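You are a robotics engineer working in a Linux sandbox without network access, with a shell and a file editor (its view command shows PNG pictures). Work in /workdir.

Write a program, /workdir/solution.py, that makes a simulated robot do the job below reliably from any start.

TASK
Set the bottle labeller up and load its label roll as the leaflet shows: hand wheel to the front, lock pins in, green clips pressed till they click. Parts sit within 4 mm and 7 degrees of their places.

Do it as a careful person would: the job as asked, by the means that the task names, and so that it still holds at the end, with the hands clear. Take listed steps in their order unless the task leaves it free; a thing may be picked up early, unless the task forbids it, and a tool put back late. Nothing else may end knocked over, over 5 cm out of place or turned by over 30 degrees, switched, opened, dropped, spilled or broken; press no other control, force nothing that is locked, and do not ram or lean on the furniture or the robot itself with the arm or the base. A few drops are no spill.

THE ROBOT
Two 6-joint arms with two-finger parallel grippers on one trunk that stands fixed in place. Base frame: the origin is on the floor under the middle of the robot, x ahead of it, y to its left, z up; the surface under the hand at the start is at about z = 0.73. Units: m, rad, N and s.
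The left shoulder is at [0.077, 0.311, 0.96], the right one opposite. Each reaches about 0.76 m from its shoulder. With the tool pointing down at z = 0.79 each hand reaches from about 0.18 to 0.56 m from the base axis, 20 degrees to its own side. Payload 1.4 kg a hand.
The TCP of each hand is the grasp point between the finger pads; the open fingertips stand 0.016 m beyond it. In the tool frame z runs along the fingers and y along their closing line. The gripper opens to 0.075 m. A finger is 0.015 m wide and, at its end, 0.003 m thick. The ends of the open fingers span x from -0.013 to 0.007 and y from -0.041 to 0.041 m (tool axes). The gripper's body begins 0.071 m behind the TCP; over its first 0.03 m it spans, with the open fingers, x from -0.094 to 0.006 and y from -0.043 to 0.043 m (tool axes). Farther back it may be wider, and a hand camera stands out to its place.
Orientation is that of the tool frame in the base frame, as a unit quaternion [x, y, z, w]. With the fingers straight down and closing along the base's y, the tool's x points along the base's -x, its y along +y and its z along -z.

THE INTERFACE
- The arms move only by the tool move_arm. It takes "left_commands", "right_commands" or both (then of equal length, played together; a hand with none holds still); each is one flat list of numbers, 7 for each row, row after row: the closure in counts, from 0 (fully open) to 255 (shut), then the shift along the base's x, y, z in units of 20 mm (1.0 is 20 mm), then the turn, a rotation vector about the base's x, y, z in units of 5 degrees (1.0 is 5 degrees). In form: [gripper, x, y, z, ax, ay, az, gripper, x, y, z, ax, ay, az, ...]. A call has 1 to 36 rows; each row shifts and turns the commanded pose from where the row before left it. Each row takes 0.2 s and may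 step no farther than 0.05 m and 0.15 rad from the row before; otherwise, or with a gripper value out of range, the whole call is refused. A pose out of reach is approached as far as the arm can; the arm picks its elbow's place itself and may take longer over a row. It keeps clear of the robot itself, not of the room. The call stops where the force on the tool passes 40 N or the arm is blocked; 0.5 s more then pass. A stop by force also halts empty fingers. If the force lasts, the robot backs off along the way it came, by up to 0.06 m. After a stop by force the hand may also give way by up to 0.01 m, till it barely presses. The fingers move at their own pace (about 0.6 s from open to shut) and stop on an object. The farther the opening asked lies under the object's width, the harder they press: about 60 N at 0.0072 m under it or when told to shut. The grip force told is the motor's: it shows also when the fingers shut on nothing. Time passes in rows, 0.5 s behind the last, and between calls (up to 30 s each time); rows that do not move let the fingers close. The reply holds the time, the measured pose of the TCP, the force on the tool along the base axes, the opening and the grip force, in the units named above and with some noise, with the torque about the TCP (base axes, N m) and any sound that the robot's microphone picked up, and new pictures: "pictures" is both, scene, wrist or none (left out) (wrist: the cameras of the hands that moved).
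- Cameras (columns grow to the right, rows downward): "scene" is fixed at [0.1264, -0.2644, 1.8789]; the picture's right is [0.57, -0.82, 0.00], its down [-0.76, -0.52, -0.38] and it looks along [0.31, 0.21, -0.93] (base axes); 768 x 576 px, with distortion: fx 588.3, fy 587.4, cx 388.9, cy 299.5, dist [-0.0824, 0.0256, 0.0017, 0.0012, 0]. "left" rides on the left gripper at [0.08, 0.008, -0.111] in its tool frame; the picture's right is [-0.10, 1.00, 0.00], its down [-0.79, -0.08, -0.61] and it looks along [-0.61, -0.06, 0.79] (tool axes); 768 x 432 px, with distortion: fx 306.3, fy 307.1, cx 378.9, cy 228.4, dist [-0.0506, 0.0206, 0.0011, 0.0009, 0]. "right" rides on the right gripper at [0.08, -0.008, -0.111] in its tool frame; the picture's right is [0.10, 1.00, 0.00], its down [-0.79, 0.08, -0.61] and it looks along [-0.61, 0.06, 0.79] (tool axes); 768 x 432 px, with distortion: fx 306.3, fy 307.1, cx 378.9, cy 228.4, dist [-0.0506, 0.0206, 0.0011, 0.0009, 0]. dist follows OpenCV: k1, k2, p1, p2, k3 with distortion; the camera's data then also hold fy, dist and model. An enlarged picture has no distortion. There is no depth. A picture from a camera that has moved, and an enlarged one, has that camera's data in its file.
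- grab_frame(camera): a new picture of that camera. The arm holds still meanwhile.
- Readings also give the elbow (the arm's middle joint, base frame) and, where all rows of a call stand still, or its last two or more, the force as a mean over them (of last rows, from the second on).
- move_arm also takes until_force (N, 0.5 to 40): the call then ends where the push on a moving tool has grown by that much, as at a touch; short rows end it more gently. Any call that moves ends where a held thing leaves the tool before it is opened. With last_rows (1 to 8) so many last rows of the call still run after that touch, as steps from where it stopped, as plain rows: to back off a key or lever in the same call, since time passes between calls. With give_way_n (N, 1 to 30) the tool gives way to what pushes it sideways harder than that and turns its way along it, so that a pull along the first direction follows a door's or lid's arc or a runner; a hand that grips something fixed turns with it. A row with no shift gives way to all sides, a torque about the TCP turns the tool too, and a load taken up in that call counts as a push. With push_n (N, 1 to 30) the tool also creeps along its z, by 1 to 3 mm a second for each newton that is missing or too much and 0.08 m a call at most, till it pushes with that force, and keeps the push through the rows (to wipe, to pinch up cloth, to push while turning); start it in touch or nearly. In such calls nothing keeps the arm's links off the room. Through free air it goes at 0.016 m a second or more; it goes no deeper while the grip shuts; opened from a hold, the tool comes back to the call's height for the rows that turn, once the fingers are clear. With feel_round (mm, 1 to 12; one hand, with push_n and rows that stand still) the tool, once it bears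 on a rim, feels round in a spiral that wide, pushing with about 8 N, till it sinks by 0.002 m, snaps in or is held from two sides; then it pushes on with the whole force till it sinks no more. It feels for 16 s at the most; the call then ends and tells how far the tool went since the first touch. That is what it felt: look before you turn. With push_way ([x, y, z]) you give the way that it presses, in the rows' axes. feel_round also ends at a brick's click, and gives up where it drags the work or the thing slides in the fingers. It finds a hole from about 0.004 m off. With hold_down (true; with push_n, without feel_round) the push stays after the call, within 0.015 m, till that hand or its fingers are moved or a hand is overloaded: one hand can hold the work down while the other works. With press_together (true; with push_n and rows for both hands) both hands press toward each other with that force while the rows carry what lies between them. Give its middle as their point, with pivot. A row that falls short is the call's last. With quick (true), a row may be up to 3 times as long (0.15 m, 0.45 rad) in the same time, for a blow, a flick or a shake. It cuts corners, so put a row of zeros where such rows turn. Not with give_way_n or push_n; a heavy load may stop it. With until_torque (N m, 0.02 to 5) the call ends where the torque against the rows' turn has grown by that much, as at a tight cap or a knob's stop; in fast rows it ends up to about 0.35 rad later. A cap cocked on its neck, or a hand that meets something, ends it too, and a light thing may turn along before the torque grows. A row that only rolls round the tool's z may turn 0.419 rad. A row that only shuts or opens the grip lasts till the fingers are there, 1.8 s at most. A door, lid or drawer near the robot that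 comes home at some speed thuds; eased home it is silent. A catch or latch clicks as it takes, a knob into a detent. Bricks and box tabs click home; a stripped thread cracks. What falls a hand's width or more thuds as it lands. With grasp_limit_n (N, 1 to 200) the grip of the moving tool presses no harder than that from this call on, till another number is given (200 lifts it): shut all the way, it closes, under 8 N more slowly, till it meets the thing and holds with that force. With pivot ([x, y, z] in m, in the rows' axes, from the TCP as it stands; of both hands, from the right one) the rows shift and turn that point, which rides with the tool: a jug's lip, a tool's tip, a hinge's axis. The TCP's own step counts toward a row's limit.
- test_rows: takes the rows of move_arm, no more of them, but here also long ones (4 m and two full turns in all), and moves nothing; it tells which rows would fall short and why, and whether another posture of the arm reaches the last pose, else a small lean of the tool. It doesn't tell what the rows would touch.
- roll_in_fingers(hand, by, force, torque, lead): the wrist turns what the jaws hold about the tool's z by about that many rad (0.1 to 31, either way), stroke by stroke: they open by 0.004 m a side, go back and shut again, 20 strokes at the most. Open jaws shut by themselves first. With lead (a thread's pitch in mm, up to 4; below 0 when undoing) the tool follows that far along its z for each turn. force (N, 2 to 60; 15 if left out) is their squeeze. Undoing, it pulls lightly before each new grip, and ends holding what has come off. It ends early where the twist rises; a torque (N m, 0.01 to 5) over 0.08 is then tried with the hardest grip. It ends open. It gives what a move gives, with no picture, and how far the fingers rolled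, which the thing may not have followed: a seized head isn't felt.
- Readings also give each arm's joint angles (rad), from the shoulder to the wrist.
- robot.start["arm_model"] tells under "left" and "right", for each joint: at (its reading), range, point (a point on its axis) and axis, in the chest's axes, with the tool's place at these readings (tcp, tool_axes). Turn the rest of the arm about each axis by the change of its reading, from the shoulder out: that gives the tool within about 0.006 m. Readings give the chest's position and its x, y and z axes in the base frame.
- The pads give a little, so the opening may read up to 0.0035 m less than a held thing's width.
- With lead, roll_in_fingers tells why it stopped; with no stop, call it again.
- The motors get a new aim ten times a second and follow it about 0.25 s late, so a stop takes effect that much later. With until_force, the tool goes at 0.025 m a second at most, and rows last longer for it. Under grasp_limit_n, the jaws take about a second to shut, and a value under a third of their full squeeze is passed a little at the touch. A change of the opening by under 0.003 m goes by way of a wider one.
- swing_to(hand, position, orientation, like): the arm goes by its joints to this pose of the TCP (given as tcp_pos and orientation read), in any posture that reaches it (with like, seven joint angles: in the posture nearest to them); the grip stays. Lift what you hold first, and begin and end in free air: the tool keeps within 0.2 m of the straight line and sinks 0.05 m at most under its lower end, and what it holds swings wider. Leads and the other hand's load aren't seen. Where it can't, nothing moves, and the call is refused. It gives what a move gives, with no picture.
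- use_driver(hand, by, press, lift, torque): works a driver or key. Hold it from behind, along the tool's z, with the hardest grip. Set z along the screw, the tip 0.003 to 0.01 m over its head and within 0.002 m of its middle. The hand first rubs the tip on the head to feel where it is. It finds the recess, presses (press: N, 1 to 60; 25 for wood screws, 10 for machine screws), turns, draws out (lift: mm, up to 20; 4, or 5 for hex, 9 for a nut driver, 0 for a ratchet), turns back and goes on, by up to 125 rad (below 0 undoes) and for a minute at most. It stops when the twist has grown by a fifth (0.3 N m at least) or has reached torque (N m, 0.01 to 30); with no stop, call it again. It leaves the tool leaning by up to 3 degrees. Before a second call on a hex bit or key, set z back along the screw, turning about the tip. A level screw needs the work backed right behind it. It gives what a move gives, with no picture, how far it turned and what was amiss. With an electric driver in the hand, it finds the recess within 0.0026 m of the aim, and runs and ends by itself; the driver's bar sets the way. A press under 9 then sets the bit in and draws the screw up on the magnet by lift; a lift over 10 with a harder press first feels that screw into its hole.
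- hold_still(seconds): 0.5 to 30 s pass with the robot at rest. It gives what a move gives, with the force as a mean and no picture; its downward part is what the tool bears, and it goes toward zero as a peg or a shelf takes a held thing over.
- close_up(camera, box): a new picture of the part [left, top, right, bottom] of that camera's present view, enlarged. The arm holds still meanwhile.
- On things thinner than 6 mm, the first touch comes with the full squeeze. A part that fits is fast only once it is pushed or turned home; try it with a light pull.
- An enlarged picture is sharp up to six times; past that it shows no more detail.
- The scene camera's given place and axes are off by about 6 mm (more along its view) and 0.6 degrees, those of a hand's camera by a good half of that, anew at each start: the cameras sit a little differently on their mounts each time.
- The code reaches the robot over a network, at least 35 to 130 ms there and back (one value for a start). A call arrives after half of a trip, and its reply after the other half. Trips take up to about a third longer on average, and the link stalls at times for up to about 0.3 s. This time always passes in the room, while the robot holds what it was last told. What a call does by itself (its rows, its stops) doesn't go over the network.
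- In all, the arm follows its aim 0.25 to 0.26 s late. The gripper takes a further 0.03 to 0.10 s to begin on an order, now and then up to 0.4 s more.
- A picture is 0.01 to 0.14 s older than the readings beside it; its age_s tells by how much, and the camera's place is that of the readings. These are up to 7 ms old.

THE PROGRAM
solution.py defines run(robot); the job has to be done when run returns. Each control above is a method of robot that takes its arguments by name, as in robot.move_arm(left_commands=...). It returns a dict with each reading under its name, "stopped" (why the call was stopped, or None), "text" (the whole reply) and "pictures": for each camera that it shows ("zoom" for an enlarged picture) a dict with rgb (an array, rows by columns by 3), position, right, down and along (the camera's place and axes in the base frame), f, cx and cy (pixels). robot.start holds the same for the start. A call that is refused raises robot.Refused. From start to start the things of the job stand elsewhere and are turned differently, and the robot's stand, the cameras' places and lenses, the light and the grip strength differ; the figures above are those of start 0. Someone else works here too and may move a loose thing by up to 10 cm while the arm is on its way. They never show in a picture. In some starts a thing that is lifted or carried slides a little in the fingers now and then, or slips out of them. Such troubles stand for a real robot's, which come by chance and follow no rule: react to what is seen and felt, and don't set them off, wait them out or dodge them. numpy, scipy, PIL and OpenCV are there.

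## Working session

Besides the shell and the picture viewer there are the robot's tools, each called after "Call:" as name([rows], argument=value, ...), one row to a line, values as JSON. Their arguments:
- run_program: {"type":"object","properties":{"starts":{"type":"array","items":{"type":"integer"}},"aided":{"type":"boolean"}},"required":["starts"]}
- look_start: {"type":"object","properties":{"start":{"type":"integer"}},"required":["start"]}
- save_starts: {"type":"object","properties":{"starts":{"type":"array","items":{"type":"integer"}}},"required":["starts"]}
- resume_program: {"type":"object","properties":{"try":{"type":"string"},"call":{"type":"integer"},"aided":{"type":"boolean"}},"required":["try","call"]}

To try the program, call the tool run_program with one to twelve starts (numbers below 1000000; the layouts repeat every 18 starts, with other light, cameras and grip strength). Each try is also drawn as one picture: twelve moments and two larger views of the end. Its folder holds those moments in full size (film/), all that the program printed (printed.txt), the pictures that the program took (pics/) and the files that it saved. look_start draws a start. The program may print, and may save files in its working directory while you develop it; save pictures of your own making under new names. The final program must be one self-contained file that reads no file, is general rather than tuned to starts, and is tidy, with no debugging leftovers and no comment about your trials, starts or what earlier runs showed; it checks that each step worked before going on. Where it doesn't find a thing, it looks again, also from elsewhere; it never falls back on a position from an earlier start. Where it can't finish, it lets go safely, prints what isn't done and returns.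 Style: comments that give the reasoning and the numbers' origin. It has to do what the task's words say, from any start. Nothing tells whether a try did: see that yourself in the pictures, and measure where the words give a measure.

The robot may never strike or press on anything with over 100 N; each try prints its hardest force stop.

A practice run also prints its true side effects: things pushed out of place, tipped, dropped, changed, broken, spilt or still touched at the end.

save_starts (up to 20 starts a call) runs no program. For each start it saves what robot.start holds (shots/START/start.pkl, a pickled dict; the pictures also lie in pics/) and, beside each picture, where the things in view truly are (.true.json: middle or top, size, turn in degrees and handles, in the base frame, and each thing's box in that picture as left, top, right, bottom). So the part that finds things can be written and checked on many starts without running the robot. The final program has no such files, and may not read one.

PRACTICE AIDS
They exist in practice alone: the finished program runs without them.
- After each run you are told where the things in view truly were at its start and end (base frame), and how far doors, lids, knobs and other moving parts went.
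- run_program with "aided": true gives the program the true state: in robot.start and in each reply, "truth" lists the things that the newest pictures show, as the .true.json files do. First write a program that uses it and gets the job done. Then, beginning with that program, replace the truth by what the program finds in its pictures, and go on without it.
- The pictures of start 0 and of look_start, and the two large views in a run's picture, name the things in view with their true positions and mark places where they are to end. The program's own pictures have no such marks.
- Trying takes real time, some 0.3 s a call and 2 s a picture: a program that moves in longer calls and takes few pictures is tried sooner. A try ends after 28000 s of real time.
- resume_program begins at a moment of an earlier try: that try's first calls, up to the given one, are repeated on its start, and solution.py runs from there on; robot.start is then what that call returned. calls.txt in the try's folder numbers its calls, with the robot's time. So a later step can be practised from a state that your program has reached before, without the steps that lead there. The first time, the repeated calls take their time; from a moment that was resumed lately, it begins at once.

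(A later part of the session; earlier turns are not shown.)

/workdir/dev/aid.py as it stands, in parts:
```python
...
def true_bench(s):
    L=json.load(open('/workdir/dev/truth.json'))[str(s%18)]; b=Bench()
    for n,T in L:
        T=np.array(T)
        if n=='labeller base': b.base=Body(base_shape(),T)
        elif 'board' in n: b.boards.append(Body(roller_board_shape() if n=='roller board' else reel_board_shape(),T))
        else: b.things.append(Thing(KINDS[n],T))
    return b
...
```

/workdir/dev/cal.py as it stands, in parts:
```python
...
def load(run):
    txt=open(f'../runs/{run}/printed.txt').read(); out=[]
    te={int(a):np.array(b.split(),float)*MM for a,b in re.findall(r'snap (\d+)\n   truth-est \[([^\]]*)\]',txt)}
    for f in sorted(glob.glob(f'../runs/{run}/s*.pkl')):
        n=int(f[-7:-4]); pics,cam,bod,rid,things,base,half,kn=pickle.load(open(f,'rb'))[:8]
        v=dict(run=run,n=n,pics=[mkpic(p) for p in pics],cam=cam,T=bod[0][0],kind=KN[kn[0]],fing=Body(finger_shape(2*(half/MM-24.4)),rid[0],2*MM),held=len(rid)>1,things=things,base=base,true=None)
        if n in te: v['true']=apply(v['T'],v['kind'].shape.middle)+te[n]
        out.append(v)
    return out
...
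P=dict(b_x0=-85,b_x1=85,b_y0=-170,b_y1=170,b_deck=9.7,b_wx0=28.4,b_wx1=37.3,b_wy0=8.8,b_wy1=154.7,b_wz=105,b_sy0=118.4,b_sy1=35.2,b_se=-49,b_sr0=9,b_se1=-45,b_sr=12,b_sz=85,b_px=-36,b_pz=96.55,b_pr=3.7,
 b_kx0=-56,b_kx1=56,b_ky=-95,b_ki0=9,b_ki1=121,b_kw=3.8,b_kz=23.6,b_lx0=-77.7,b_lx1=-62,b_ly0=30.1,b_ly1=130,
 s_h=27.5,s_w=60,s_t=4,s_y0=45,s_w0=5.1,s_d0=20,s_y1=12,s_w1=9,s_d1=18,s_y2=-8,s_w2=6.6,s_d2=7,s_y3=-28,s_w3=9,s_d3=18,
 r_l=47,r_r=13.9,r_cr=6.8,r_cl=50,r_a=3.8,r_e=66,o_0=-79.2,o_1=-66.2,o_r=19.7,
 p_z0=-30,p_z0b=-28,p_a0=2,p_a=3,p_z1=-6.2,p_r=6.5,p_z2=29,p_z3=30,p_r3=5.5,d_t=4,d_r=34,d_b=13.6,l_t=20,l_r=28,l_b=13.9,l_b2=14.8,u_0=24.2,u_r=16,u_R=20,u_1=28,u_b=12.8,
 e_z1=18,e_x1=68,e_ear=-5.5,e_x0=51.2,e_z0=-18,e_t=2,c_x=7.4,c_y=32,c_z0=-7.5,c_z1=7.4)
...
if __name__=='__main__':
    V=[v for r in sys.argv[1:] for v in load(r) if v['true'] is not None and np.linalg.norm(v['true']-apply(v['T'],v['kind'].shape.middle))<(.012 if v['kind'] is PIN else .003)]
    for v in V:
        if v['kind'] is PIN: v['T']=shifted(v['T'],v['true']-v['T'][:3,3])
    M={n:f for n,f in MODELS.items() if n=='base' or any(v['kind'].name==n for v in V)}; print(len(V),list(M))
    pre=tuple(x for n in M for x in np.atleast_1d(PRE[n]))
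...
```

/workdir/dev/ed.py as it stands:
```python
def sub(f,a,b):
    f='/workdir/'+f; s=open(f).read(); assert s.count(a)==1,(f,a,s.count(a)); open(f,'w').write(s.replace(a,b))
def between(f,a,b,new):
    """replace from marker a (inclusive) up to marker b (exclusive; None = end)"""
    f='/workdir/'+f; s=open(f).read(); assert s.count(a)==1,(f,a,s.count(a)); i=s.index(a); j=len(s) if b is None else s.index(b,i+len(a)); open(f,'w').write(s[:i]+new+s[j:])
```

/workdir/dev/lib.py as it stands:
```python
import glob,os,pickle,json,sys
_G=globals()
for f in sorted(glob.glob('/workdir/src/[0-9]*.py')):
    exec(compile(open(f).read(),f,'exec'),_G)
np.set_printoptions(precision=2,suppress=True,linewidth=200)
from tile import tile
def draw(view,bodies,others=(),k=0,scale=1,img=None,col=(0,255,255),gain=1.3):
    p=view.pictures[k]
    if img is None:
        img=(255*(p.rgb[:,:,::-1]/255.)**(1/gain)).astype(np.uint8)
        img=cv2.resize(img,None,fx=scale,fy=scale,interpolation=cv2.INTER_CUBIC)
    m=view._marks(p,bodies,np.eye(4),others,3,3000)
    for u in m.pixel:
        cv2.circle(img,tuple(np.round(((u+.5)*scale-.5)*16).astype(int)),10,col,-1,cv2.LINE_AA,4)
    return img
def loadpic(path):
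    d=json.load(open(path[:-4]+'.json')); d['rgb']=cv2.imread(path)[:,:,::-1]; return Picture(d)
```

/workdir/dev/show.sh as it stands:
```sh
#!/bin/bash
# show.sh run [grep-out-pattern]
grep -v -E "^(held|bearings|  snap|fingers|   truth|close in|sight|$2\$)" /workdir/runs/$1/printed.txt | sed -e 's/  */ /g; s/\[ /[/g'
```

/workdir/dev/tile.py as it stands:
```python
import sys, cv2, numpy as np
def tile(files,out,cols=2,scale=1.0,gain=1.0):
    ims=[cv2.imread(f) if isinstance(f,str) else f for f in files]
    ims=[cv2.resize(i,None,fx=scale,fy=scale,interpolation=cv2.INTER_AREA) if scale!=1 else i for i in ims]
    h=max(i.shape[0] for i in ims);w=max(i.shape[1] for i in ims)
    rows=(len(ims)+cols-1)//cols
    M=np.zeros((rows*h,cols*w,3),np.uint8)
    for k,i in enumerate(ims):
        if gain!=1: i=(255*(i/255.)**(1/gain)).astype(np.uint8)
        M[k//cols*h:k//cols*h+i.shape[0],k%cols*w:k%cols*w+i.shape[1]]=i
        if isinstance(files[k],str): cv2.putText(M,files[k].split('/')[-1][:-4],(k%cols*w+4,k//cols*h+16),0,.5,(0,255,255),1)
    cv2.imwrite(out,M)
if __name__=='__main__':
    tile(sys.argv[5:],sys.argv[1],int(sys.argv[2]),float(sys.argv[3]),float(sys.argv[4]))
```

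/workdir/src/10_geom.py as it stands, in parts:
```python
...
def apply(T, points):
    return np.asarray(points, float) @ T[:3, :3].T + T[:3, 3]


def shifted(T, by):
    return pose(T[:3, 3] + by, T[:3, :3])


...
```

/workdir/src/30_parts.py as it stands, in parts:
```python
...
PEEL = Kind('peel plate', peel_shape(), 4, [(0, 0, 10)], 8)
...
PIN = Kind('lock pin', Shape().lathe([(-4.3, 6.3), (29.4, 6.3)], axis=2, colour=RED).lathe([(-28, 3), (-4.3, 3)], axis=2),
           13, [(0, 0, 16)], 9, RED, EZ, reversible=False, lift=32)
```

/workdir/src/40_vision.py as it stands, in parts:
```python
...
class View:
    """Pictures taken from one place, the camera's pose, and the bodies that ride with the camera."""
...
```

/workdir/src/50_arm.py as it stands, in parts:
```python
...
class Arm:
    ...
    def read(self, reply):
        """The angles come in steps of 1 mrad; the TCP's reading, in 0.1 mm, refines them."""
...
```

Call:
run_program(starts=[2,10,19,22], aided=true)

```text
start 2: the program ran to its end; ended at 126 s after 103 calls; force stops 0; side effects: lb board1 is still touched; lb idler is still touched; picture: runs/018_start2/film.png
truly, at the start (base frame, m): yellow guide disc middle [0.387, 0.361, 0.772], turned -93.0 degrees; yellow guide disc middle [0.467, 0.357, 0.772], turned -93.0 degrees; label roll middle [0.424, 0.304, 0.766], turned -86.0 degrees; blue take-up spool middle [0.377, 0.05, 0.75], turned -58.0 degrees; red lock pin middle [0.578, 0.376, 0.77], turned -93.0 degrees; red lock pin middle [0.575, 0.321, 0.77], turned -93.0 degrees; side plate middle [0.539, -0.378, 0.765], turned -88.0 degrees; side plate middle [0.597, -0.376, 0.765], turned -88.0 degrees; orange drive roller middle [0.654, -0.415, 0.747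], turned -2.0 degrees; black roller middle [0.452, -0.444, 0.752], turned 103.0 degrees; white peel plate middle [0.414, -0.276, 0.756], turned -88.0 degrees; green axle clip middle [0.534, -0.275, 0.745], turned -88.0 degrees; green axle clip middle [0.592, -0.273, 0.745], turned -88.0 degrees; pink cleaning cloth middle [0.43, 0.573, 0.755]; reel board middle [0.489, 0.305, 0.748], turned -93.0 degrees; washing tray middle [0.52, 0.57, 0.742], turned -90.0 degrees
truly, at the end (base frame, m): yellow guide disc middle [0.387, 0.361, 0.772], turned -93.0 degrees; yellow guide disc middle [0.467, 0.357, 0.772], turned -93.0 degrees; label roll middle [0.424, 0.304, 0.766], turned -86.0 degrees; blue take-up spool middle [0.377, 0.05, 0.75], turned -58.0 degrees; red lock pin middle [0.578, 0.376, 0.77], turned -93.0 degrees; red lock pin middle [0.575, 0.321, 0.77], turned -93.0 degrees; side plate middle [0.576, -0.12, 0.767], turned -90.0 degrees; side plate middle [0.464, -0.12, 0.767], turned -90.0 degrees; orange drive roller middle [0.654, -0.415, 0.747], turned -2.0 degrees; black roller middle [0.452, -0.441, 0.752], turned 100.0 degrees; white peel plate middle [0.414, -0.277, 0.756], turned -88.0 degrees; green axle clip middle [0.534, -0.276, 0.745], turned -88.0 degrees; green axle clip middle [0.592, -0.274, 0.745], turned -88.0 degrees; roller board middle [0.477, -0.347, 0.74], turned -88.0 degrees; pink cleaning cloth middle [0.43, 0.573, 0.755]; reel board middle [0.489, 0.305, 0.748], turned -93.0 degrees
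219 [ 0.  -0.6 -0.6  0.1 -0.2 -0.1]
sight side plate 0.90 925 [ 0.1 -0.5 -0.2  0.2 -0.9  0. ]
  snap 16
FINAL front side plate [ 0.1 -0.5 -0.2  0.2 -0.9  0. ]
== checkpoint p1 call 83 t 92.9
plan 0.11 25.00
fingers 0.87 [-4.  -0.8  0.6]
bearings 0.71 485 [-0.8 -2.7  0.4  0.2  0.3 -0.1]
sight black roller 0.80 207 [ 1.4  1.1 -1.1  0.  -0.2 -0.2]
  snap 17
fingers 0.91 [-3.8 -0.8  0.3]
bearings 0.73 1080 [-0.5 -1.2  0.2 -0.2 -0.3 -0.2]
sight black roller 0.86 606 [-0.5 -0.2  0.9  0.   0.  -0.1]
  snap 18
close in True [ 0.1  0.2  0.2  0.  -0.2  0.3]
close in False [-0.6  0.6  1.4 -0.2 -0.1  0. ]
gap 30.80 51.00
Traceback (most recent call last):
  File "solution.py", line 1393, in run
    try: _run(robot)
         ~~~~^^^^^^^
  File "solution.py", line 1388, in run
    take(h,th,S[k]); checkpoint('t%d'%k,robot,b,H)
    ~~~~^^^^^^^^^^^
  File "solution.py", line 1174, in take
    raise Mishap('the fingers missed the %s' % kind.name)
<run_path>.Mishap: the fingers missed the black roller

start 10: the program ran to its end; ended at 608 s after 457 calls; force stops 0; side effects: lb clip0 is still touched; picture: runs/018_start10/film.png
truly, at the start (base frame, m): yellow guide disc middle [0.397, 0.367, 0.772], turned -93.0 degrees; yellow guide disc middle [0.477, 0.362, 0.772], turned -93.0 degrees; label roll middle [0.411, 0.261, 0.766], turned -93.0 degrees; blue take-up spool middle [0.351, 0.264, 0.758], turned -6.0 degrees; red lock pin middle [0.588, 0.38, 0.77], turned -93.0 degrees; red lock pin middle [0.585, 0.325, 0.77], turned -93.0 degrees; side plate middle [0.548, -0.378, 0.765], turned -88.0 degrees; side plate middle [0.606, -0.376, 0.765], turned -88.0 degrees; orange drive roller middle [0.358, -0.443, 0.752], turned -138.0 degrees; black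 roller middle [0.374, -0.115, 0.744], turned 15.0 degrees; white peel plate middle [0.423, -0.276, 0.756], turned -88.0 degrees; green axle clip middle [0.537, -0.264, 0.745], turned -134.0 degrees; green axle clip middle [0.601, -0.273, 0.745], turned -88.0 degrees; labeller base middle [0.52, -0.025, 0.782], turned -90.0 degrees; reel board middle [0.499, 0.311, 0.748], turned -93.0 degrees; roller board middle [0.486, -0.346, 0.74], turned -88.0 degrees
truly, at the end (base frame, m): yellow guide disc middle [0.397, 0.367, 0.772], turned -93.0 degrees; yellow guide disc middle [0.477, 0.362, 0.772], turned -93.0 degrees; label roll middle [0.411, 0.261, 0.766], turned -93.0 degrees; blue take-up spool middle [0.351, 0.264, 0.758], turned -6.0 degrees; red lock pin middle [0.588, 0.38, 0.77], turned -93.0 degrees; red lock pin middle [0.585, 0.325, 0.77], turned -93.0 degrees; side plate middle [0.576, -0.12, 0.767], turned -90.0 degrees; side plate middle [0.464, -0.12, 0.767], turned -90.0 degrees; orange drive roller middle [0.513, -0.148, 0.781], turned -90.0 degrees; black roller middle [0.52, -0.108, 0.781], turned -90.0 degrees; white peel plate middle [0.521, -0.076, 0.781], turned -90.0 degrees; green axle clip middle [0.537, -0.27, 0.745], turned -133.0 degrees; green axle clip middle [0.601, -0.273, 0.745], turned -88.0 degrees; roller board middle [0.486, -0.346, 0.74], turned -88.0 degrees; labeller base middle [0.52, -0.025, 0.782], turned -90.0 degrees; labeller leaflet middle [0.825, -0.394, 0.863], turned -83.0 degrees
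rings 0.78 1040 [ 0.6 -1.7  0.4 -0.2 -0.3 -0.3]
sight peel plate 0.96 463 [-1.6 -0.2  3.1  1.6  0.6  0. ]
  snap 55
FINAL peel plate [-1.6 -0.2  3.1  1.6  0.6  0. ]
== checkpoint p4 call 437 t 580.7
plan 4.69 25.00
fingers 0.89 [-0.5 -3.  -4. ]
bearings 0.75 679 [-0.   1.2  0.8  0.1 -0.5  0.3]
sight green clip 0.97 91 [-0.3 -0.3 -0.1 -0.5 -1.   0.2]
  snap 56
fingers 0.90 [-0.5 -2.9 -3.3]
bearings 0.72 1179 [ 1.8 -1.6 -0.5  0.2  0.2 -0.2]
sight green clip 0.98 297 [ 0.7 -0.2 -0.   0.   0.1  0.2]
  snap 57
close in True [-0.3  1.3 -0.2  0.4  0.  -0.1]
close in False [ 3.7  1.1  8.2 -0.9 -0.4  0.1]
gap 0.00 41.90
Traceback (most recent call last):
  File "solution.py", line 1393, in run
    try: _run(robot)
         ~~~~^^^^^^^
  File "solution.py", line 1388, in run
    take(h,th,S[k]); checkpoint('t%d'%k,robot,b,H)
    ~~~~^^^^^^^^^^^
  File "solution.py", line 1174, in take
    raise Mishap('the fingers missed the %s' % kind.name)
<run_path>.Mishap: the fingers missed the green clip

start 19: the program ran to its end; ended at 60 s after 43 calls; force stops 0; side effects: none; picture: runs/018_start19/film.png
truly, at the start (base frame, m): yellow guide disc middle [0.389, 0.324, 0.772], turned -87.0 degrees; yellow guide disc middle [0.469, 0.327, 0.772], turned -87.0 degrees; label roll middle [0.489, 0.235, 0.767], turned -153.0 degrees; blue take-up spool middle [0.34, 0.108, 0.75], turned 167.0 degrees; red lock pin middle [0.578, 0.357, 0.77], turned -87.0 degrees; red lock pin middle [0.58, 0.302, 0.77], turned -87.0 degrees; side plate middle [0.55, -0.38, 0.765], turned -90.0 degrees; side plate middle [0.608, -0.38, 0.765], turned -90.0 degrees; orange drive roller middle [0.48, -0.45, 0.752], turned 155.0 degrees; black roller middle [0.351, -0.05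, 0.744], turned 19.0 degrees; white peel plate middle [0.43, -0.273, 0.756], turned -90.0 degrees; green axle clip middle [0.55, -0.277, 0.745], turned -90.0 degrees; green axle clip middle [0.614, -0.247, 0.745], turned 59.0 degrees; labeller base middle [0.52, -0.025, 0.782], turned -90.0 degrees; roller board middle [0.49, -0.345, 0.74], turned -90.0 degrees; reel board middle [0.496, 0.278, 0.748], turned -87.0 degrees
truly, at the end (base frame, m): yellow guide disc middle [0.54, 0.093, 0.814], turned -87.0 degrees; yellow guide disc middle [0.469, 0.327, 0.772], turned -87.0 degrees; label roll middle [0.445, 0.222, 0.767], turned -24.0 degrees; blue take-up spool middle [0.34, 0.108, 0.75], turned 167.0 degrees; red lock pin middle [0.578, 0.357, 0.77], turned -87.0 degrees; red lock pin middle [0.58, 0.302, 0.77], turned -87.0 degrees; side plate middle [0.55, -0.38, 0.765], turned -90.0 degrees; side plate middle [0.608, -0.38, 0.765], turned -90.0 degrees; orange drive roller middle [0.48, -0.45, 0.752], turned 155.0 degrees; black roller middle [0.351, -0.05, 0.744], turned 19.0 degrees; white peel plate middle [0.43, -0.273, 0.756], turned -90.0 degrees; green axle clip middle [0.55, -0.277, 0.745], turned -90.0 degrees; green axle clip middle [0.614, -0.247, 0.745], turned 59.0 degrees; reel board middle [0.496, 0.278, 0.748], turned -87.0 degrees; labeller base middle [0.52, -0.025, 0.782], turned -90.0 degrees; roller board middle [0.49, -0.345, 0.74], turned -90.0 degrees
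uth-est [-0.1  0.1 -0. ] elbow 1.73
seen [-2.9 -0.4 -0.2 -0.   1.   0.2]
fingers 0.97 [-3.5  1.5  0.6]
bearings 0.82 1485 [ 1.   1.9 -0.4  0.1 -0.2  0.2]
sight guide disc 0.98 423 [-5.5 -0.1 -0.4  0.1 -1.9  2.5]
  snap 8
FINAL inner disc [-5.5 -0.1 -0.4  0.  -1.9  2.5]
== checkpoint p7 call 41 t 53.6
plan 0.02 30.00
fingers 0.74 [-3.4  1.4  0.2]
bearings 0.67 538 [-3.8  0.4  6.2 -0.5  0.5  0.3]
sight label roll 0.24 235 [-16.8  -7.1   6.    0.2   0.1  -0.3]
  snap 9
Traceback (most recent call last):
  File "solution.py", line 1393, in run
    try: _run(robot)
         ~~~~^^^^^^^
  File "solution.py", line 1388, in run
    take(h,th,S[k]); checkpoint('t%d'%k,robot,b,H)
    ~~~~^^^^^^^^^^^
  File "solution.py", line 1164, in take
    sight(hand, thing, spread(6, 4), zoom=False)
    ~~~~~^^^^^^^^^^^^^^^^^^^^^^^^^^^^^^^^^^^^^^^
  File "solution.py", line 1135, in sight
    raise Mishap('the %s is not where it was' % thing.kind.name)
<run_path>.Mishap: the label roll is not where it was

start 22: the program ran to its end; ended at 444 s after 366 calls; force stops 0; side effects: none; picture: runs/018_start22/film.png
truly, at the start (base frame, m): yellow guide disc middle [0.427, 0.367, 0.772], turned -88.0 degrees; yellow guide disc middle [0.507, 0.37, 0.772], turned -88.0 degrees; label roll middle [0.495, 0.259, 0.766], turned -50.0 degrees; blue take-up spool middle [0.331, 0.05, 0.75], turned -60.0 degrees; red lock pin middle [0.616, 0.4, 0.77], turned -88.0 degrees; red lock pin middle [0.618, 0.345, 0.77], turned -88.0 degrees; side plate middle [0.55, -0.38, 0.765], turned -90.0 degrees; side plate middle [0.608, -0.38, 0.765], turned -90.0 degrees; orange drive roller middle [0.459, -0.457, 0.752], turned -55.0 degrees; black roller middle [0.372, -0.34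, 0.757], turned 90.0 degrees; white peel plate middle [0.43, -0.273, 0.756], turned -90.0 degrees; green axle clip middle [0.55, -0.277, 0.745], turned -90.0 degrees; green axle clip middle [0.608, -0.277, 0.745], turned -90.0 degrees; labeller base middle [0.52, -0.025, 0.782], turned -90.0 degrees; roller board middle [0.49, -0.345, 0.74], turned -90.0 degrees
truly, at the end (base frame, m): yellow guide disc middle [0.544, 0.093, 0.814], turned -90.0 degrees; yellow guide disc middle [0.496, 0.093, 0.814], turned -90.0 degrees; label roll middle [0.52, 0.093, 0.814], turned -90.0 degrees; blue take-up spool middle [0.518, 0.01, 0.814], turned -90.0 degrees; red lock pin middle [0.484, 0.093, 0.831], turned -90.0 degrees; red lock pin middle [0.484, 0.011, 0.831], turned -90.0 degrees; side plate middle [0.55, -0.38, 0.765], turned -90.0 degrees; side plate middle [0.608, -0.38, 0.765], turned -90.0 degrees; orange drive roller middle [0.459, -0.457, 0.752], turned -55.0 degrees; black roller middle [0.372, -0.34, 0.757], turned 90.0 degrees; white peel plate middle [0.43, -0.273, 0.756], turned -90.0 degrees; green axle clip middle [0.55, -0.277, 0.745], turned -90.0 degrees; green axle clip middle [0.608, -0.277, 0.745], turned -90.0 degrees; labeller base middle [0.52, -0.025, 0.782], turned -90.0 degrees; teal t-shirt middle [0.797, 0.052, 0.778]; reel board middle [0.534, 0.321, 0.748], turned -88.0 degrees
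th-est [ 0.7 -0.4  0.1] elbow 1.52
seen [-0.7  0.2  6.4  0.8 -0.3  0. ]
held 0.95 167 [ 0.2 -0.1 -0.  -0.4  0.2  0. ]
bearings 0.90 1272 [-0.1 -0.4 -0.4  0.   0.1 -0. ]
  snap 56
   truth-est [-0.   0.2 -0.1] elbow 1.46
line up [ 0.   0.6 31.6  0.1  0.2  0. ]
held 0.95 169 [ 0.  -0.  -0.  -0.1 -0.   0. ]
bearings 0.90 1255 [ 0.1  0.1  0.3 -0.  -0.   0. ]
  snap 57
   truth-est [-0.1 -0.  -0.6] elbow 1.46
line up [ 1.1 -1.2 31.1 -0.3  0.  -0. ]
engaged [-1.7 -0.6 19.4  0.6  1.1  0. ]
shoved 11 0 0 [-1.3  0.4  5.6  0.2  0.5  0. ]
shoved 0 0 0 [-1.5  0.5 -0.7 -0.   0.2  0. ]
held 0.48 176 [-2.6  0.3 -0.6  1.6  5.3 -0. ]
bearings 0.87 1220 [ 0.5  0.6 -0.4  0.   0.   0.1]
  snap 58
   truth-est [ 2.2 -0.1  0. ] elbow 1.54
seen [-3.2  0.9 -0.5  1.5  5.4  0. ]
fingers 0.95 [ 3.2 -2.7 -1.3]
bearings 0.85 1342 [ 1.3  1.3 -0.4  0.   0.   0.2]
sight lock pin 0.94 173 [-1.6  0.7  0.1 -0.  -1.9 -0. ]
  snap 59
FINAL right lock pin [-1.6  0.7  0.1 -0.  -1.9  0. ]
== checkpoint p12 call 366 t 444.3
```

```bash
cd /workdir; dev/show.sh 018_start2 "line up.*|" ;  dev/show.sh 018_start19 "line up.*|"
```

```text
plan 0.02 30.00
gap 30.40 50.80
== checkpoint t0 call 15 t 20.8
engaged [-0.4 1.3 10.7 -0.6 0.1 -0.1]
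shoved 3 0 0 [-0.4 -0.7 -0.7 -0.2 0.1 -0.1]
seen [-1.7 -0.4 -0.4 -0.3 5. -0.2]
FINAL rear side plate [0.2 -0.4 -0. 0.1 -0.3 0.2]
== checkpoint p0 call 37 t 42.1
plan 0.02 30.00
gap 30.40 51.00
== checkpoint t1 call 61 t 71.3
engaged [-0.1 0.4 7.8 -0.4 1.3 -0. ]
shoved 0 0 0 [-0.1 -0.3 -0.6 -0. 0.3 -0. ]
seen [0.2 -0.4 -0.2 0.1 -0.1 0.1]
FINAL front side plate [0.1 -0.5 -0.2 0.2 -0.9 0. ]
== checkpoint p1 call 83 t 92.9
plan 0.11 25.00
gap 30.80 51.00
Traceback (most recent call last):
 File "solution.py", line 1393, in run
 try: _run(robot)
 ~~~~^^^^^^^
 File "solution.py", line 1388, in run
 take(h,th,S[k]); checkpoint('t%d'%k,robot,b,H)
 ~~~~^^^^^^^^^^^
 File "solution.py", line 1174, in take
 raise Mishap('the fingers missed the %s' % kind.name)
<run_path>.Mishap: the fingers missed the black roller
plan 0.34 40.00
gap 67.30 55.30
== checkpoint t7 call 18 t 24.7
shoved 72 0 0 [-69.8 1.5 0.1 0. -0.5 0.6]
shoved 45 0 0 [-43. 1. 0. 0. -0.9 0.9]
shoved 18 0 0 [-15.1 0.2 0.5 0. -0.9 0.7]
shoved 0 0 0 [-0.1 -0.8 0.5 0. -0.3 -0.2]
seen [-2.9 -0.4 -0.2 -0. 1. 0.2]
FINAL inner disc [-5.5 -0.1 -0.4 0. -1.9 2.5]
== checkpoint p7 call 41 t 53.6
plan 0.02 30.00
Traceback (most recent call last):
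 File "solution.py", line 1393, in run
 try: _run(robot)
 ~~~~^^^^^^^
 File "solution.py", line 1388, in run
 take(h,th,S[k]); checkpoint('t%d'%k,robot,b,H)
 ~~~~^^^^^^^^^^^
 File "solution.py", line 1164, in take
 sight(hand, thing, spread(6, 4), zoom=False)
 ~~~~~^^^^^^^^^^^^^^^^^^^^^^^^^^^^^^^^^^^^^^^
 File "solution.py", line 1135, in sight
 raise Mishap('the %s is not where it was' % thing.kind.name)
<run_path>.Mishap: the label roll is not where it was
```

```bash
cd /workdir; dev/show.sh 018_start10 "plan.*|gap.*|" | awk '/checkpoint p1/,0' | head -75; cd runs;  python3 ../dev/tile.py /workdir/pics/t.png 2 1 1 018_start2/s018.jpg 018_start10/s057.jpg 018_start10/s055.jpg 018_start10/s053.jpg
```

```text
== checkpoint p1 call 86 t 98.9
== checkpoint t2 call 99 t 121.5
line up [-0.1 2.6 37.2 -0. -1.3 0. ]
line up [2.4 1.9 23.2 -0. -1.3 0. ]
line up [2.6 -0.3 22.4 -0. -1. -0.2]
line up [2.3 0. 22.4 -0. -1. -0. ]
engaged [-0.3 -2.1 14. -0. -0. -0.1]
shoved 6 0 0 [-3.3 0. 3.2 0. 0.5 0.2]
shoved 0 0 0 [-2.2 -2.5 -0.5 -0. 0.2 -0.2]
seen [-1.1 -0.4 0.3 0. 0.1 0. ]
FINAL black roller [-2.2 -0.8 -0.2 0. -0.1 0.2]
== checkpoint p2 call 139 t 162.6
== checkpoint t3 call 154 t 186.5
line up [-0.3 -1.6 42.5 -0. -1.7 -0.1]
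line up [2.3 0.3 24.2 -0. -1.8 -0.1]
engaged [-1.5 -1.3 12.6 -0. -0.4 -0. ]
shoved 5 0 0 [-3.1 0. 1.2 0. 0.4 0.1]
shoved 0 0 0 [-1.9 -2.8 -0.7 -0. 0.4 -0.2]
seen [-2.6 -1.7 0.4 -0. 0.1 -0.1]
FINAL orange roller [-2.9 -0.8 0.9 -0. 0.1 -0.1]
== checkpoint p3 call 179 t 213.1
== checkpoint t4 call 191 t 230.9
line up [9.6 2.9 44.2 0.6 -5.3 -0.1]
line up [7.4 1.7 33.9 0.4 -5.3 -0.1]
line up [6.8 1.6 33.7 0.7 -5.6 0.2]
line up [6.6 1.4 33.7 0.6 -5.7 0. ]
engaged [6.9 1.6 32.5 0.5 -5.6 0. ]
shoved 25 4 -5 [6.9 1.7 32.4 0.4 -5.7 0. ]
shoved 24 4 -5 [6.9 1. 32.4 0.5 -5.7 -0. ]
shoved 30 -7 -5 [2.3 3.5 32.9 1. -7. -0.3]
shoved 25 0 0 [7.7 1.6 34.8 0.3 -2. -0.2]
shoved 27 0 0 [6.4 1.5 34.6 0.2 -1.9 -0.1]
shoved 33 -9 0 [-9.6 0.6 26.8 0. 0. -0.1]
shoved 19 0 0 [-6.8 -1.6 16.1 -0.5 1.4 0.3]
shoved 8 0 0 [-6.5 -1.9 15.1 -0.4 1.2 0.1]
shoved 7 0 0 [-5.3 -1.7 13. -0.3 0.9 0.1]
shoved 5 0 0 [-4.9 -1.6 13.1 -0.3 0.9 0.1]
shoved 5 0 0 [-5. -1.6 12.5 -0.2 0.9 0.1]
shoved 11 9 0 [1.4 -1.7 12.6 -0.3 1.3 0.2]
shoved 5 0 0 [-1.4 0.9 13.8 0.2 0.2 0.3]
shoved 6 0 0 [-0.9 -1.5 12.5 -0. 0.3 0.1]
seen [-1.4 -0. 12.4 1.8 3.4 -0. ]
line up [-7.2 1. 24.3 0.3 0.5 0.8]
line up [-2.4 -0.3 29.3 0.7 -2.4 -0.5]
line up [-2. -0.8 28.4 -0.8 -3.7 0.2]
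line up [-0.6 -0.2 29.5 0.4 -5.4 0.3]
engaged [-1.1 0.9 19.8 -0.2 -5.5 0.3]
shoved 12 4 -5 [-1.4 0.6 11.6 -0.5 -4.7 0.3]
shoved 6 4 -5 [-1.4 0.8 11.4 -0.4 -4.7 0.3]
shoved 6 4 -5 [-1.7 0.5 10.9 -0.5 -4.6 0.3]
shoved 9 -7 -5 [43.1 3.9 22.9 2.8 -15. -2.8]
shoved 15 0 0 [49.8 1.1 25.2 1.3 -10.3 -2.5]
shoved 17 0 0 [46.2 2.7 24.3 2. -9.6 -2.6]
shoved 22 -9 0 [41.5 3.7 32.3 1.8 -10.6 -2.7]
shoved 24 0 0 [47.2 3.4 32.5 1.5 -10. -2.4]
shoved 25 0 0 [55.6 0.9 36.4 1.6 -11.9 -3.3]
shoved 34 9 0 [58.7 -0.7 51.2 1.4 -10.9 -3. ]
shoved 43 0 0 [44.5 -0.6 46.4 0.9 -9.2 -2.9]
shoved 38 0 0 [46.4 1.2 46.7 1.1 -9.8 -2.7]
shoved 39 0 0 [40.2 -2.3 41.4 0.4 -8.5 -2.8]
shoved 33 0 0 [48.5 1.9 44.8 1.6 -10.3 -2.8]
shoved 37 0 0 [40.6 -2.6 40.1 0.5 -8.6 -2.9]
shoved 32 0 0 [46.5 1.7 42.9 1.4 -10. -2.6]
shoved 35 0 0 [41. -1.9 39.1 0.6 -8.7 -2.8]
shoved 31 0 0 [45.7 2.6 42. 1.3 -9.9 -2.6]
shoved 34 0 0 [39.3 -1.7 38.2 0.5 -8.3 -2.6]
shoved 30 0 0 [48.2 0.4 42.6 1.2 -10.4 -2.9]
shoved 35 0 0 [40. -2. 38.3 0.5 -8.6 -2.8]
shoved 30 0 0 [47.1 2.2 41.4 1.6 -10.1 -2.8]
shoved 33 0 0 [40.7 -2.7 37.6 0.5 -8.6 -2.9]
shoved 30 0 0 [45.8 1.9 40.3 1.3 -10. -2.7]
shoved 32 0 0 [38.5 -1.5 35.5 0.5 -8.3 -2.4]
shoved 27 0 0 [47.4 -0.2 38.5 1.3 -10.3 -3. ]
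shoved 30 0 0 [55.8 1.1 36.3 1.3 -12.1 -3.4]
shoved 28 0 0 [47. 1.7 35.6 1.4 -10.1 -2.8]
```

View /workdir/pics/t.png

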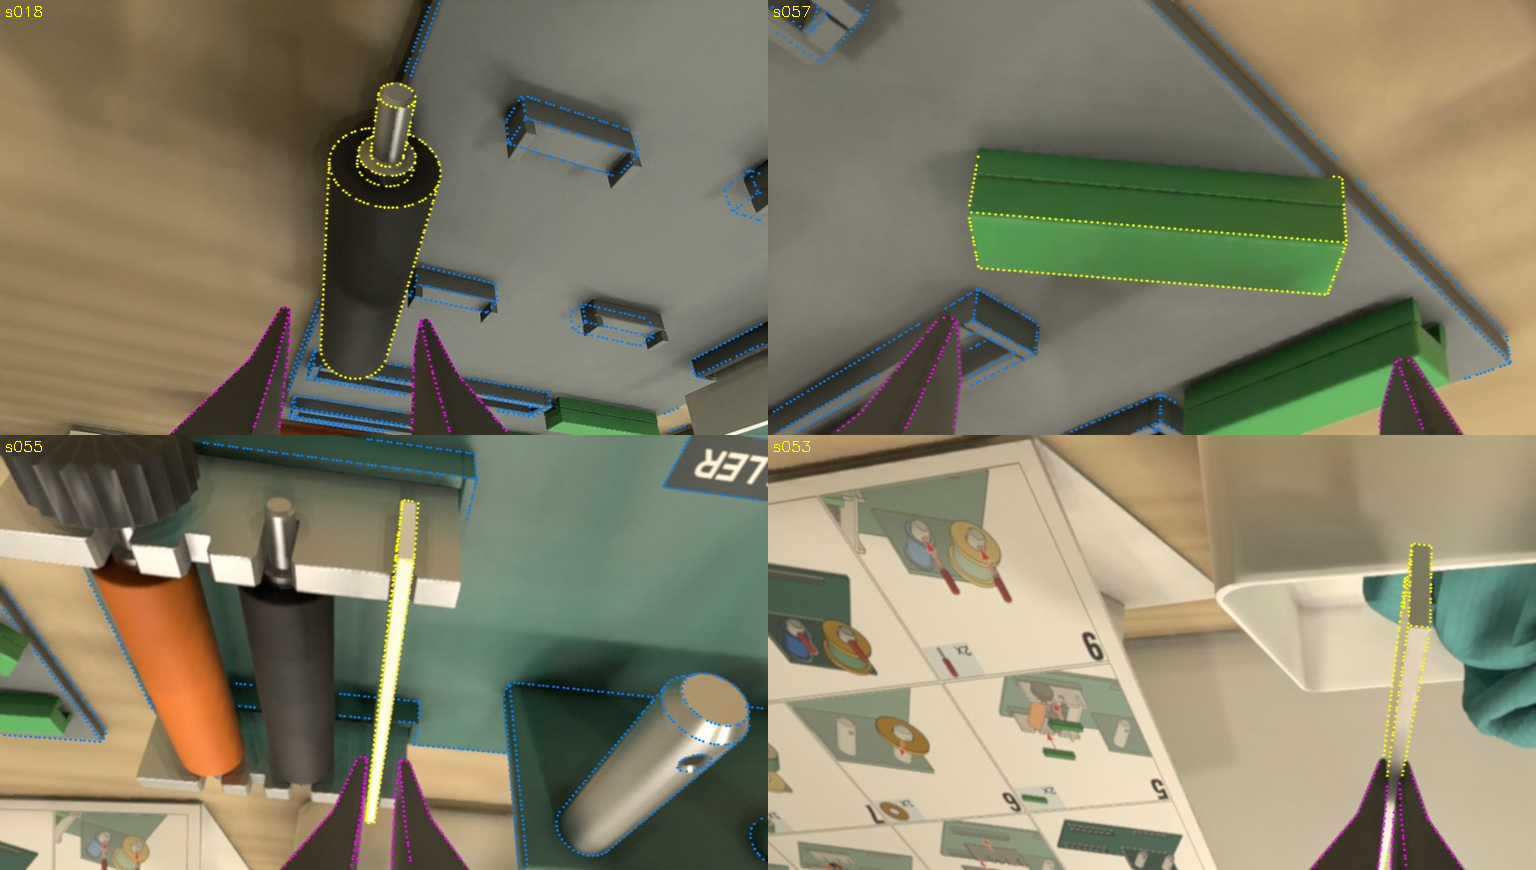

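```bash
cd /workdir/runs; awk '/checkpoint p3/,0' 018_start10/printed.txt | grep -v -E "^(fingers|bearings|shoved)" | head -48 | sed 's/  */ /g' | paste -sd' ' | sed 's/ held/\nheld/g; s/ sight/\nsight/g'; python3 ../dev/tile.py /workdir/pics/t.png 2 1 1 018_start10/s03[689].jpg 018_start10/s04[123].jpg
```

```text
== checkpoint p3 call 179 t 213.1 plan 0.00 25.00
sight peel plate 0.98 190 [-6.5 -0.9 7.9 0.3 2.1 0.2]  snap 36
sight peel plate 0.97 573 [-3.3 -0.6 4.2 0.8 3.4 0.4]  snap 37 close in True [-2.6 0.4 -0.7 0.1 0.1 0. ] close in True [-0. 0.7 0.5 0.1 0.1 0.2] gap 2.80 53.90
held 0.93 429 [ 6.4 -0.4 -3.9 -0.1 -7.1 -0.3]  snap 38 == checkpoint t4 call 191 t 230.9
held 0.92 425 [ 1.4 0.1 -2.4 -0. -0.2 -0.1]  snap 39  truth-est [ 0.8 1.2 -5.3] elbow 1.09
held 0.94 419 [-0. 0.1 -0.1 -0. 0.1 0. ]  snap 40  truth-est [ 0.4 0.1 -4.7] elbow 1.13 line up [ 9.6 2.9 44.2 0.6 -5.3 -0.1]
held 0.93 423 [ 0. 0. -0. 0.1 -0.1 -0. ]  snap 41  truth-est [ 1.6 0.3 -4.4] elbow 1.13 line up [ 7.4 1.7 33.9 0.4 -5.3 -0.1]
held 0.92 424 [ 0. 0. -0. 0.1 -0.1 0. ]  snap 42  truth-est [ 2.2 0.4 -4.2] elbow 1.15 line up [ 6.8 1.6 33.7 0.7 -5.6 0.2]
held 0.91 425 [ 0. 0. 0. 0. -0.1 0. ]  snap 43  truth-est [ 2.4 0.6 -4.2] elbow 1.15 line up [ 6.6 1.4 33.7 0.6 -5.7 0. ] engaged [ 6.9 1.6 32.5 0.5 -5.6 0. ]
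held 0.93 287 [-0.8 0.7 -0.4 1.6 3.9 0.3]  snap 44  truth-est [ 1.4 -1. -4.9] elbow 1.03 seen [-1.4 -0. 12.4 1.8 3.4 -0. ]
held 0.91 412 [-2.8 0.7 -1.1 0.5 3. 0.7]  snap 45  truth-est [ 4.2 -1. -3.8] elbow 1.22 line up [-7.2 1. 24.3 0.3 0.5 0.8]
held 0.85 421 [-0.1 -0.2 -0.1 0.7 0.2 -0.5]  snap 46  truth-est [ 6.4 -0.7 -2.8] elbow 1.26 line up [-2.4 -0.3 29.3 0.7 -2.4 -0.5]
held 0.89 291 [-0. -0.2 -0. -0.1 0.2 -0.3]  snap 47  truth-est [ 6. -1.2 -2.9] elbow 1.29 line up [-2. -0.8 28.4 -0.8 -3.7 0.2]
```

View /workdir/pics/t.png

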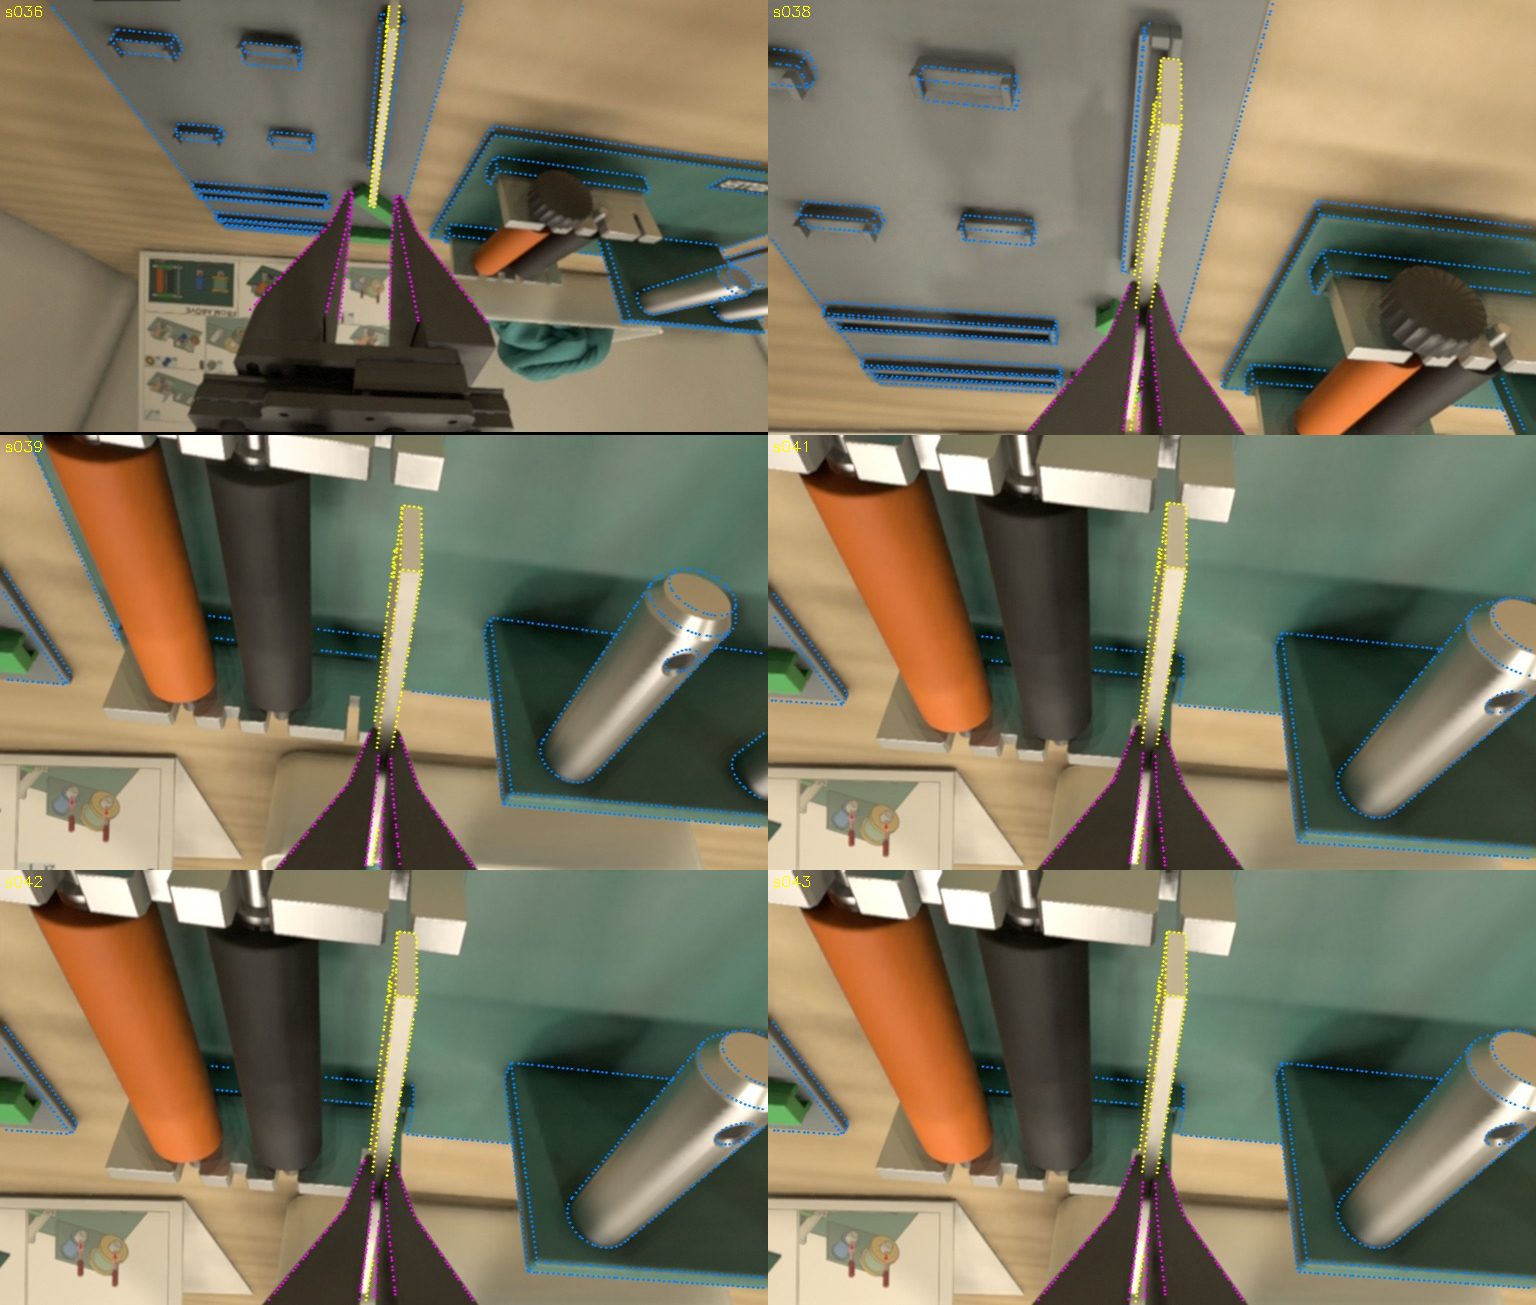

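```bash
cd /workdir/dev; python3 - <<'E'
from ed import *
sub('dev/cal.py',"<(.012 if v['kind'] is PIN else .003)]","<(.007 if v['kind'] in (PIN,PEEL) else .003)]")
sub('dev/cal.py',"""        if v['kind'] is PIN: v['T']=shifted(v['T'],v['true']-v['T'][:3,3])
""","""        if v['kind'] is PEEL:
            v['T']=shifted(v['T'],v['true']-v['T'][:3,3])
""")
sub('dev/cal.py',"v['true']=apply(v['T'],v['kind'].shape.middle)+te[n]","v['true']=apply(v['T'],v['kind'].shape.middle*(v['kind'] is not PIN))+te[n]")
sub('dev/cal.py',"    V=[v for r in","    for a in sys.argv[1:]:\n        if '=' in a: P[a.split('=')[0]]=float(a.split('=')[1])\n    sys.argv=[a for a in sys.argv if '=' not in a]\n    V=[v for r in")
E
cat > t5.py <<'E'
from cal import *
V=[v for v in load('018_start10') if v['n'] in (36,37,38,55)]+[v for v in load('018_start2') if v['n']==18]
exec(open('aid.py').read()); b=true_bench(10); peel=[t for t in b.things if t.kind is PEEL][0]
I=[]
for v in V[:2]:
    vw=View(v['pics'],v['cam'],[v['fing']]); k=len(v['pics'])-1
    img=draw(vw,[peel],k=k,scale=3,img=draw(vw,b.boards,[peel],k=k,scale=3,col=(255,128,0)))
    I.append(img[:900,950:1400])
v=V[-1]; b=true_bench(2); vw=View(v['pics'],v['cam'],[v['fing']])
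I.append(draw(vw,b.boards,k=1,scale=3,col=(255,128,0),gain=1.6)[200:1100,1400:2100])
cv2.imwrite('../pics/t.png',np.hstack(I))
E
python3 t5.py
```

```text
(no output)
```

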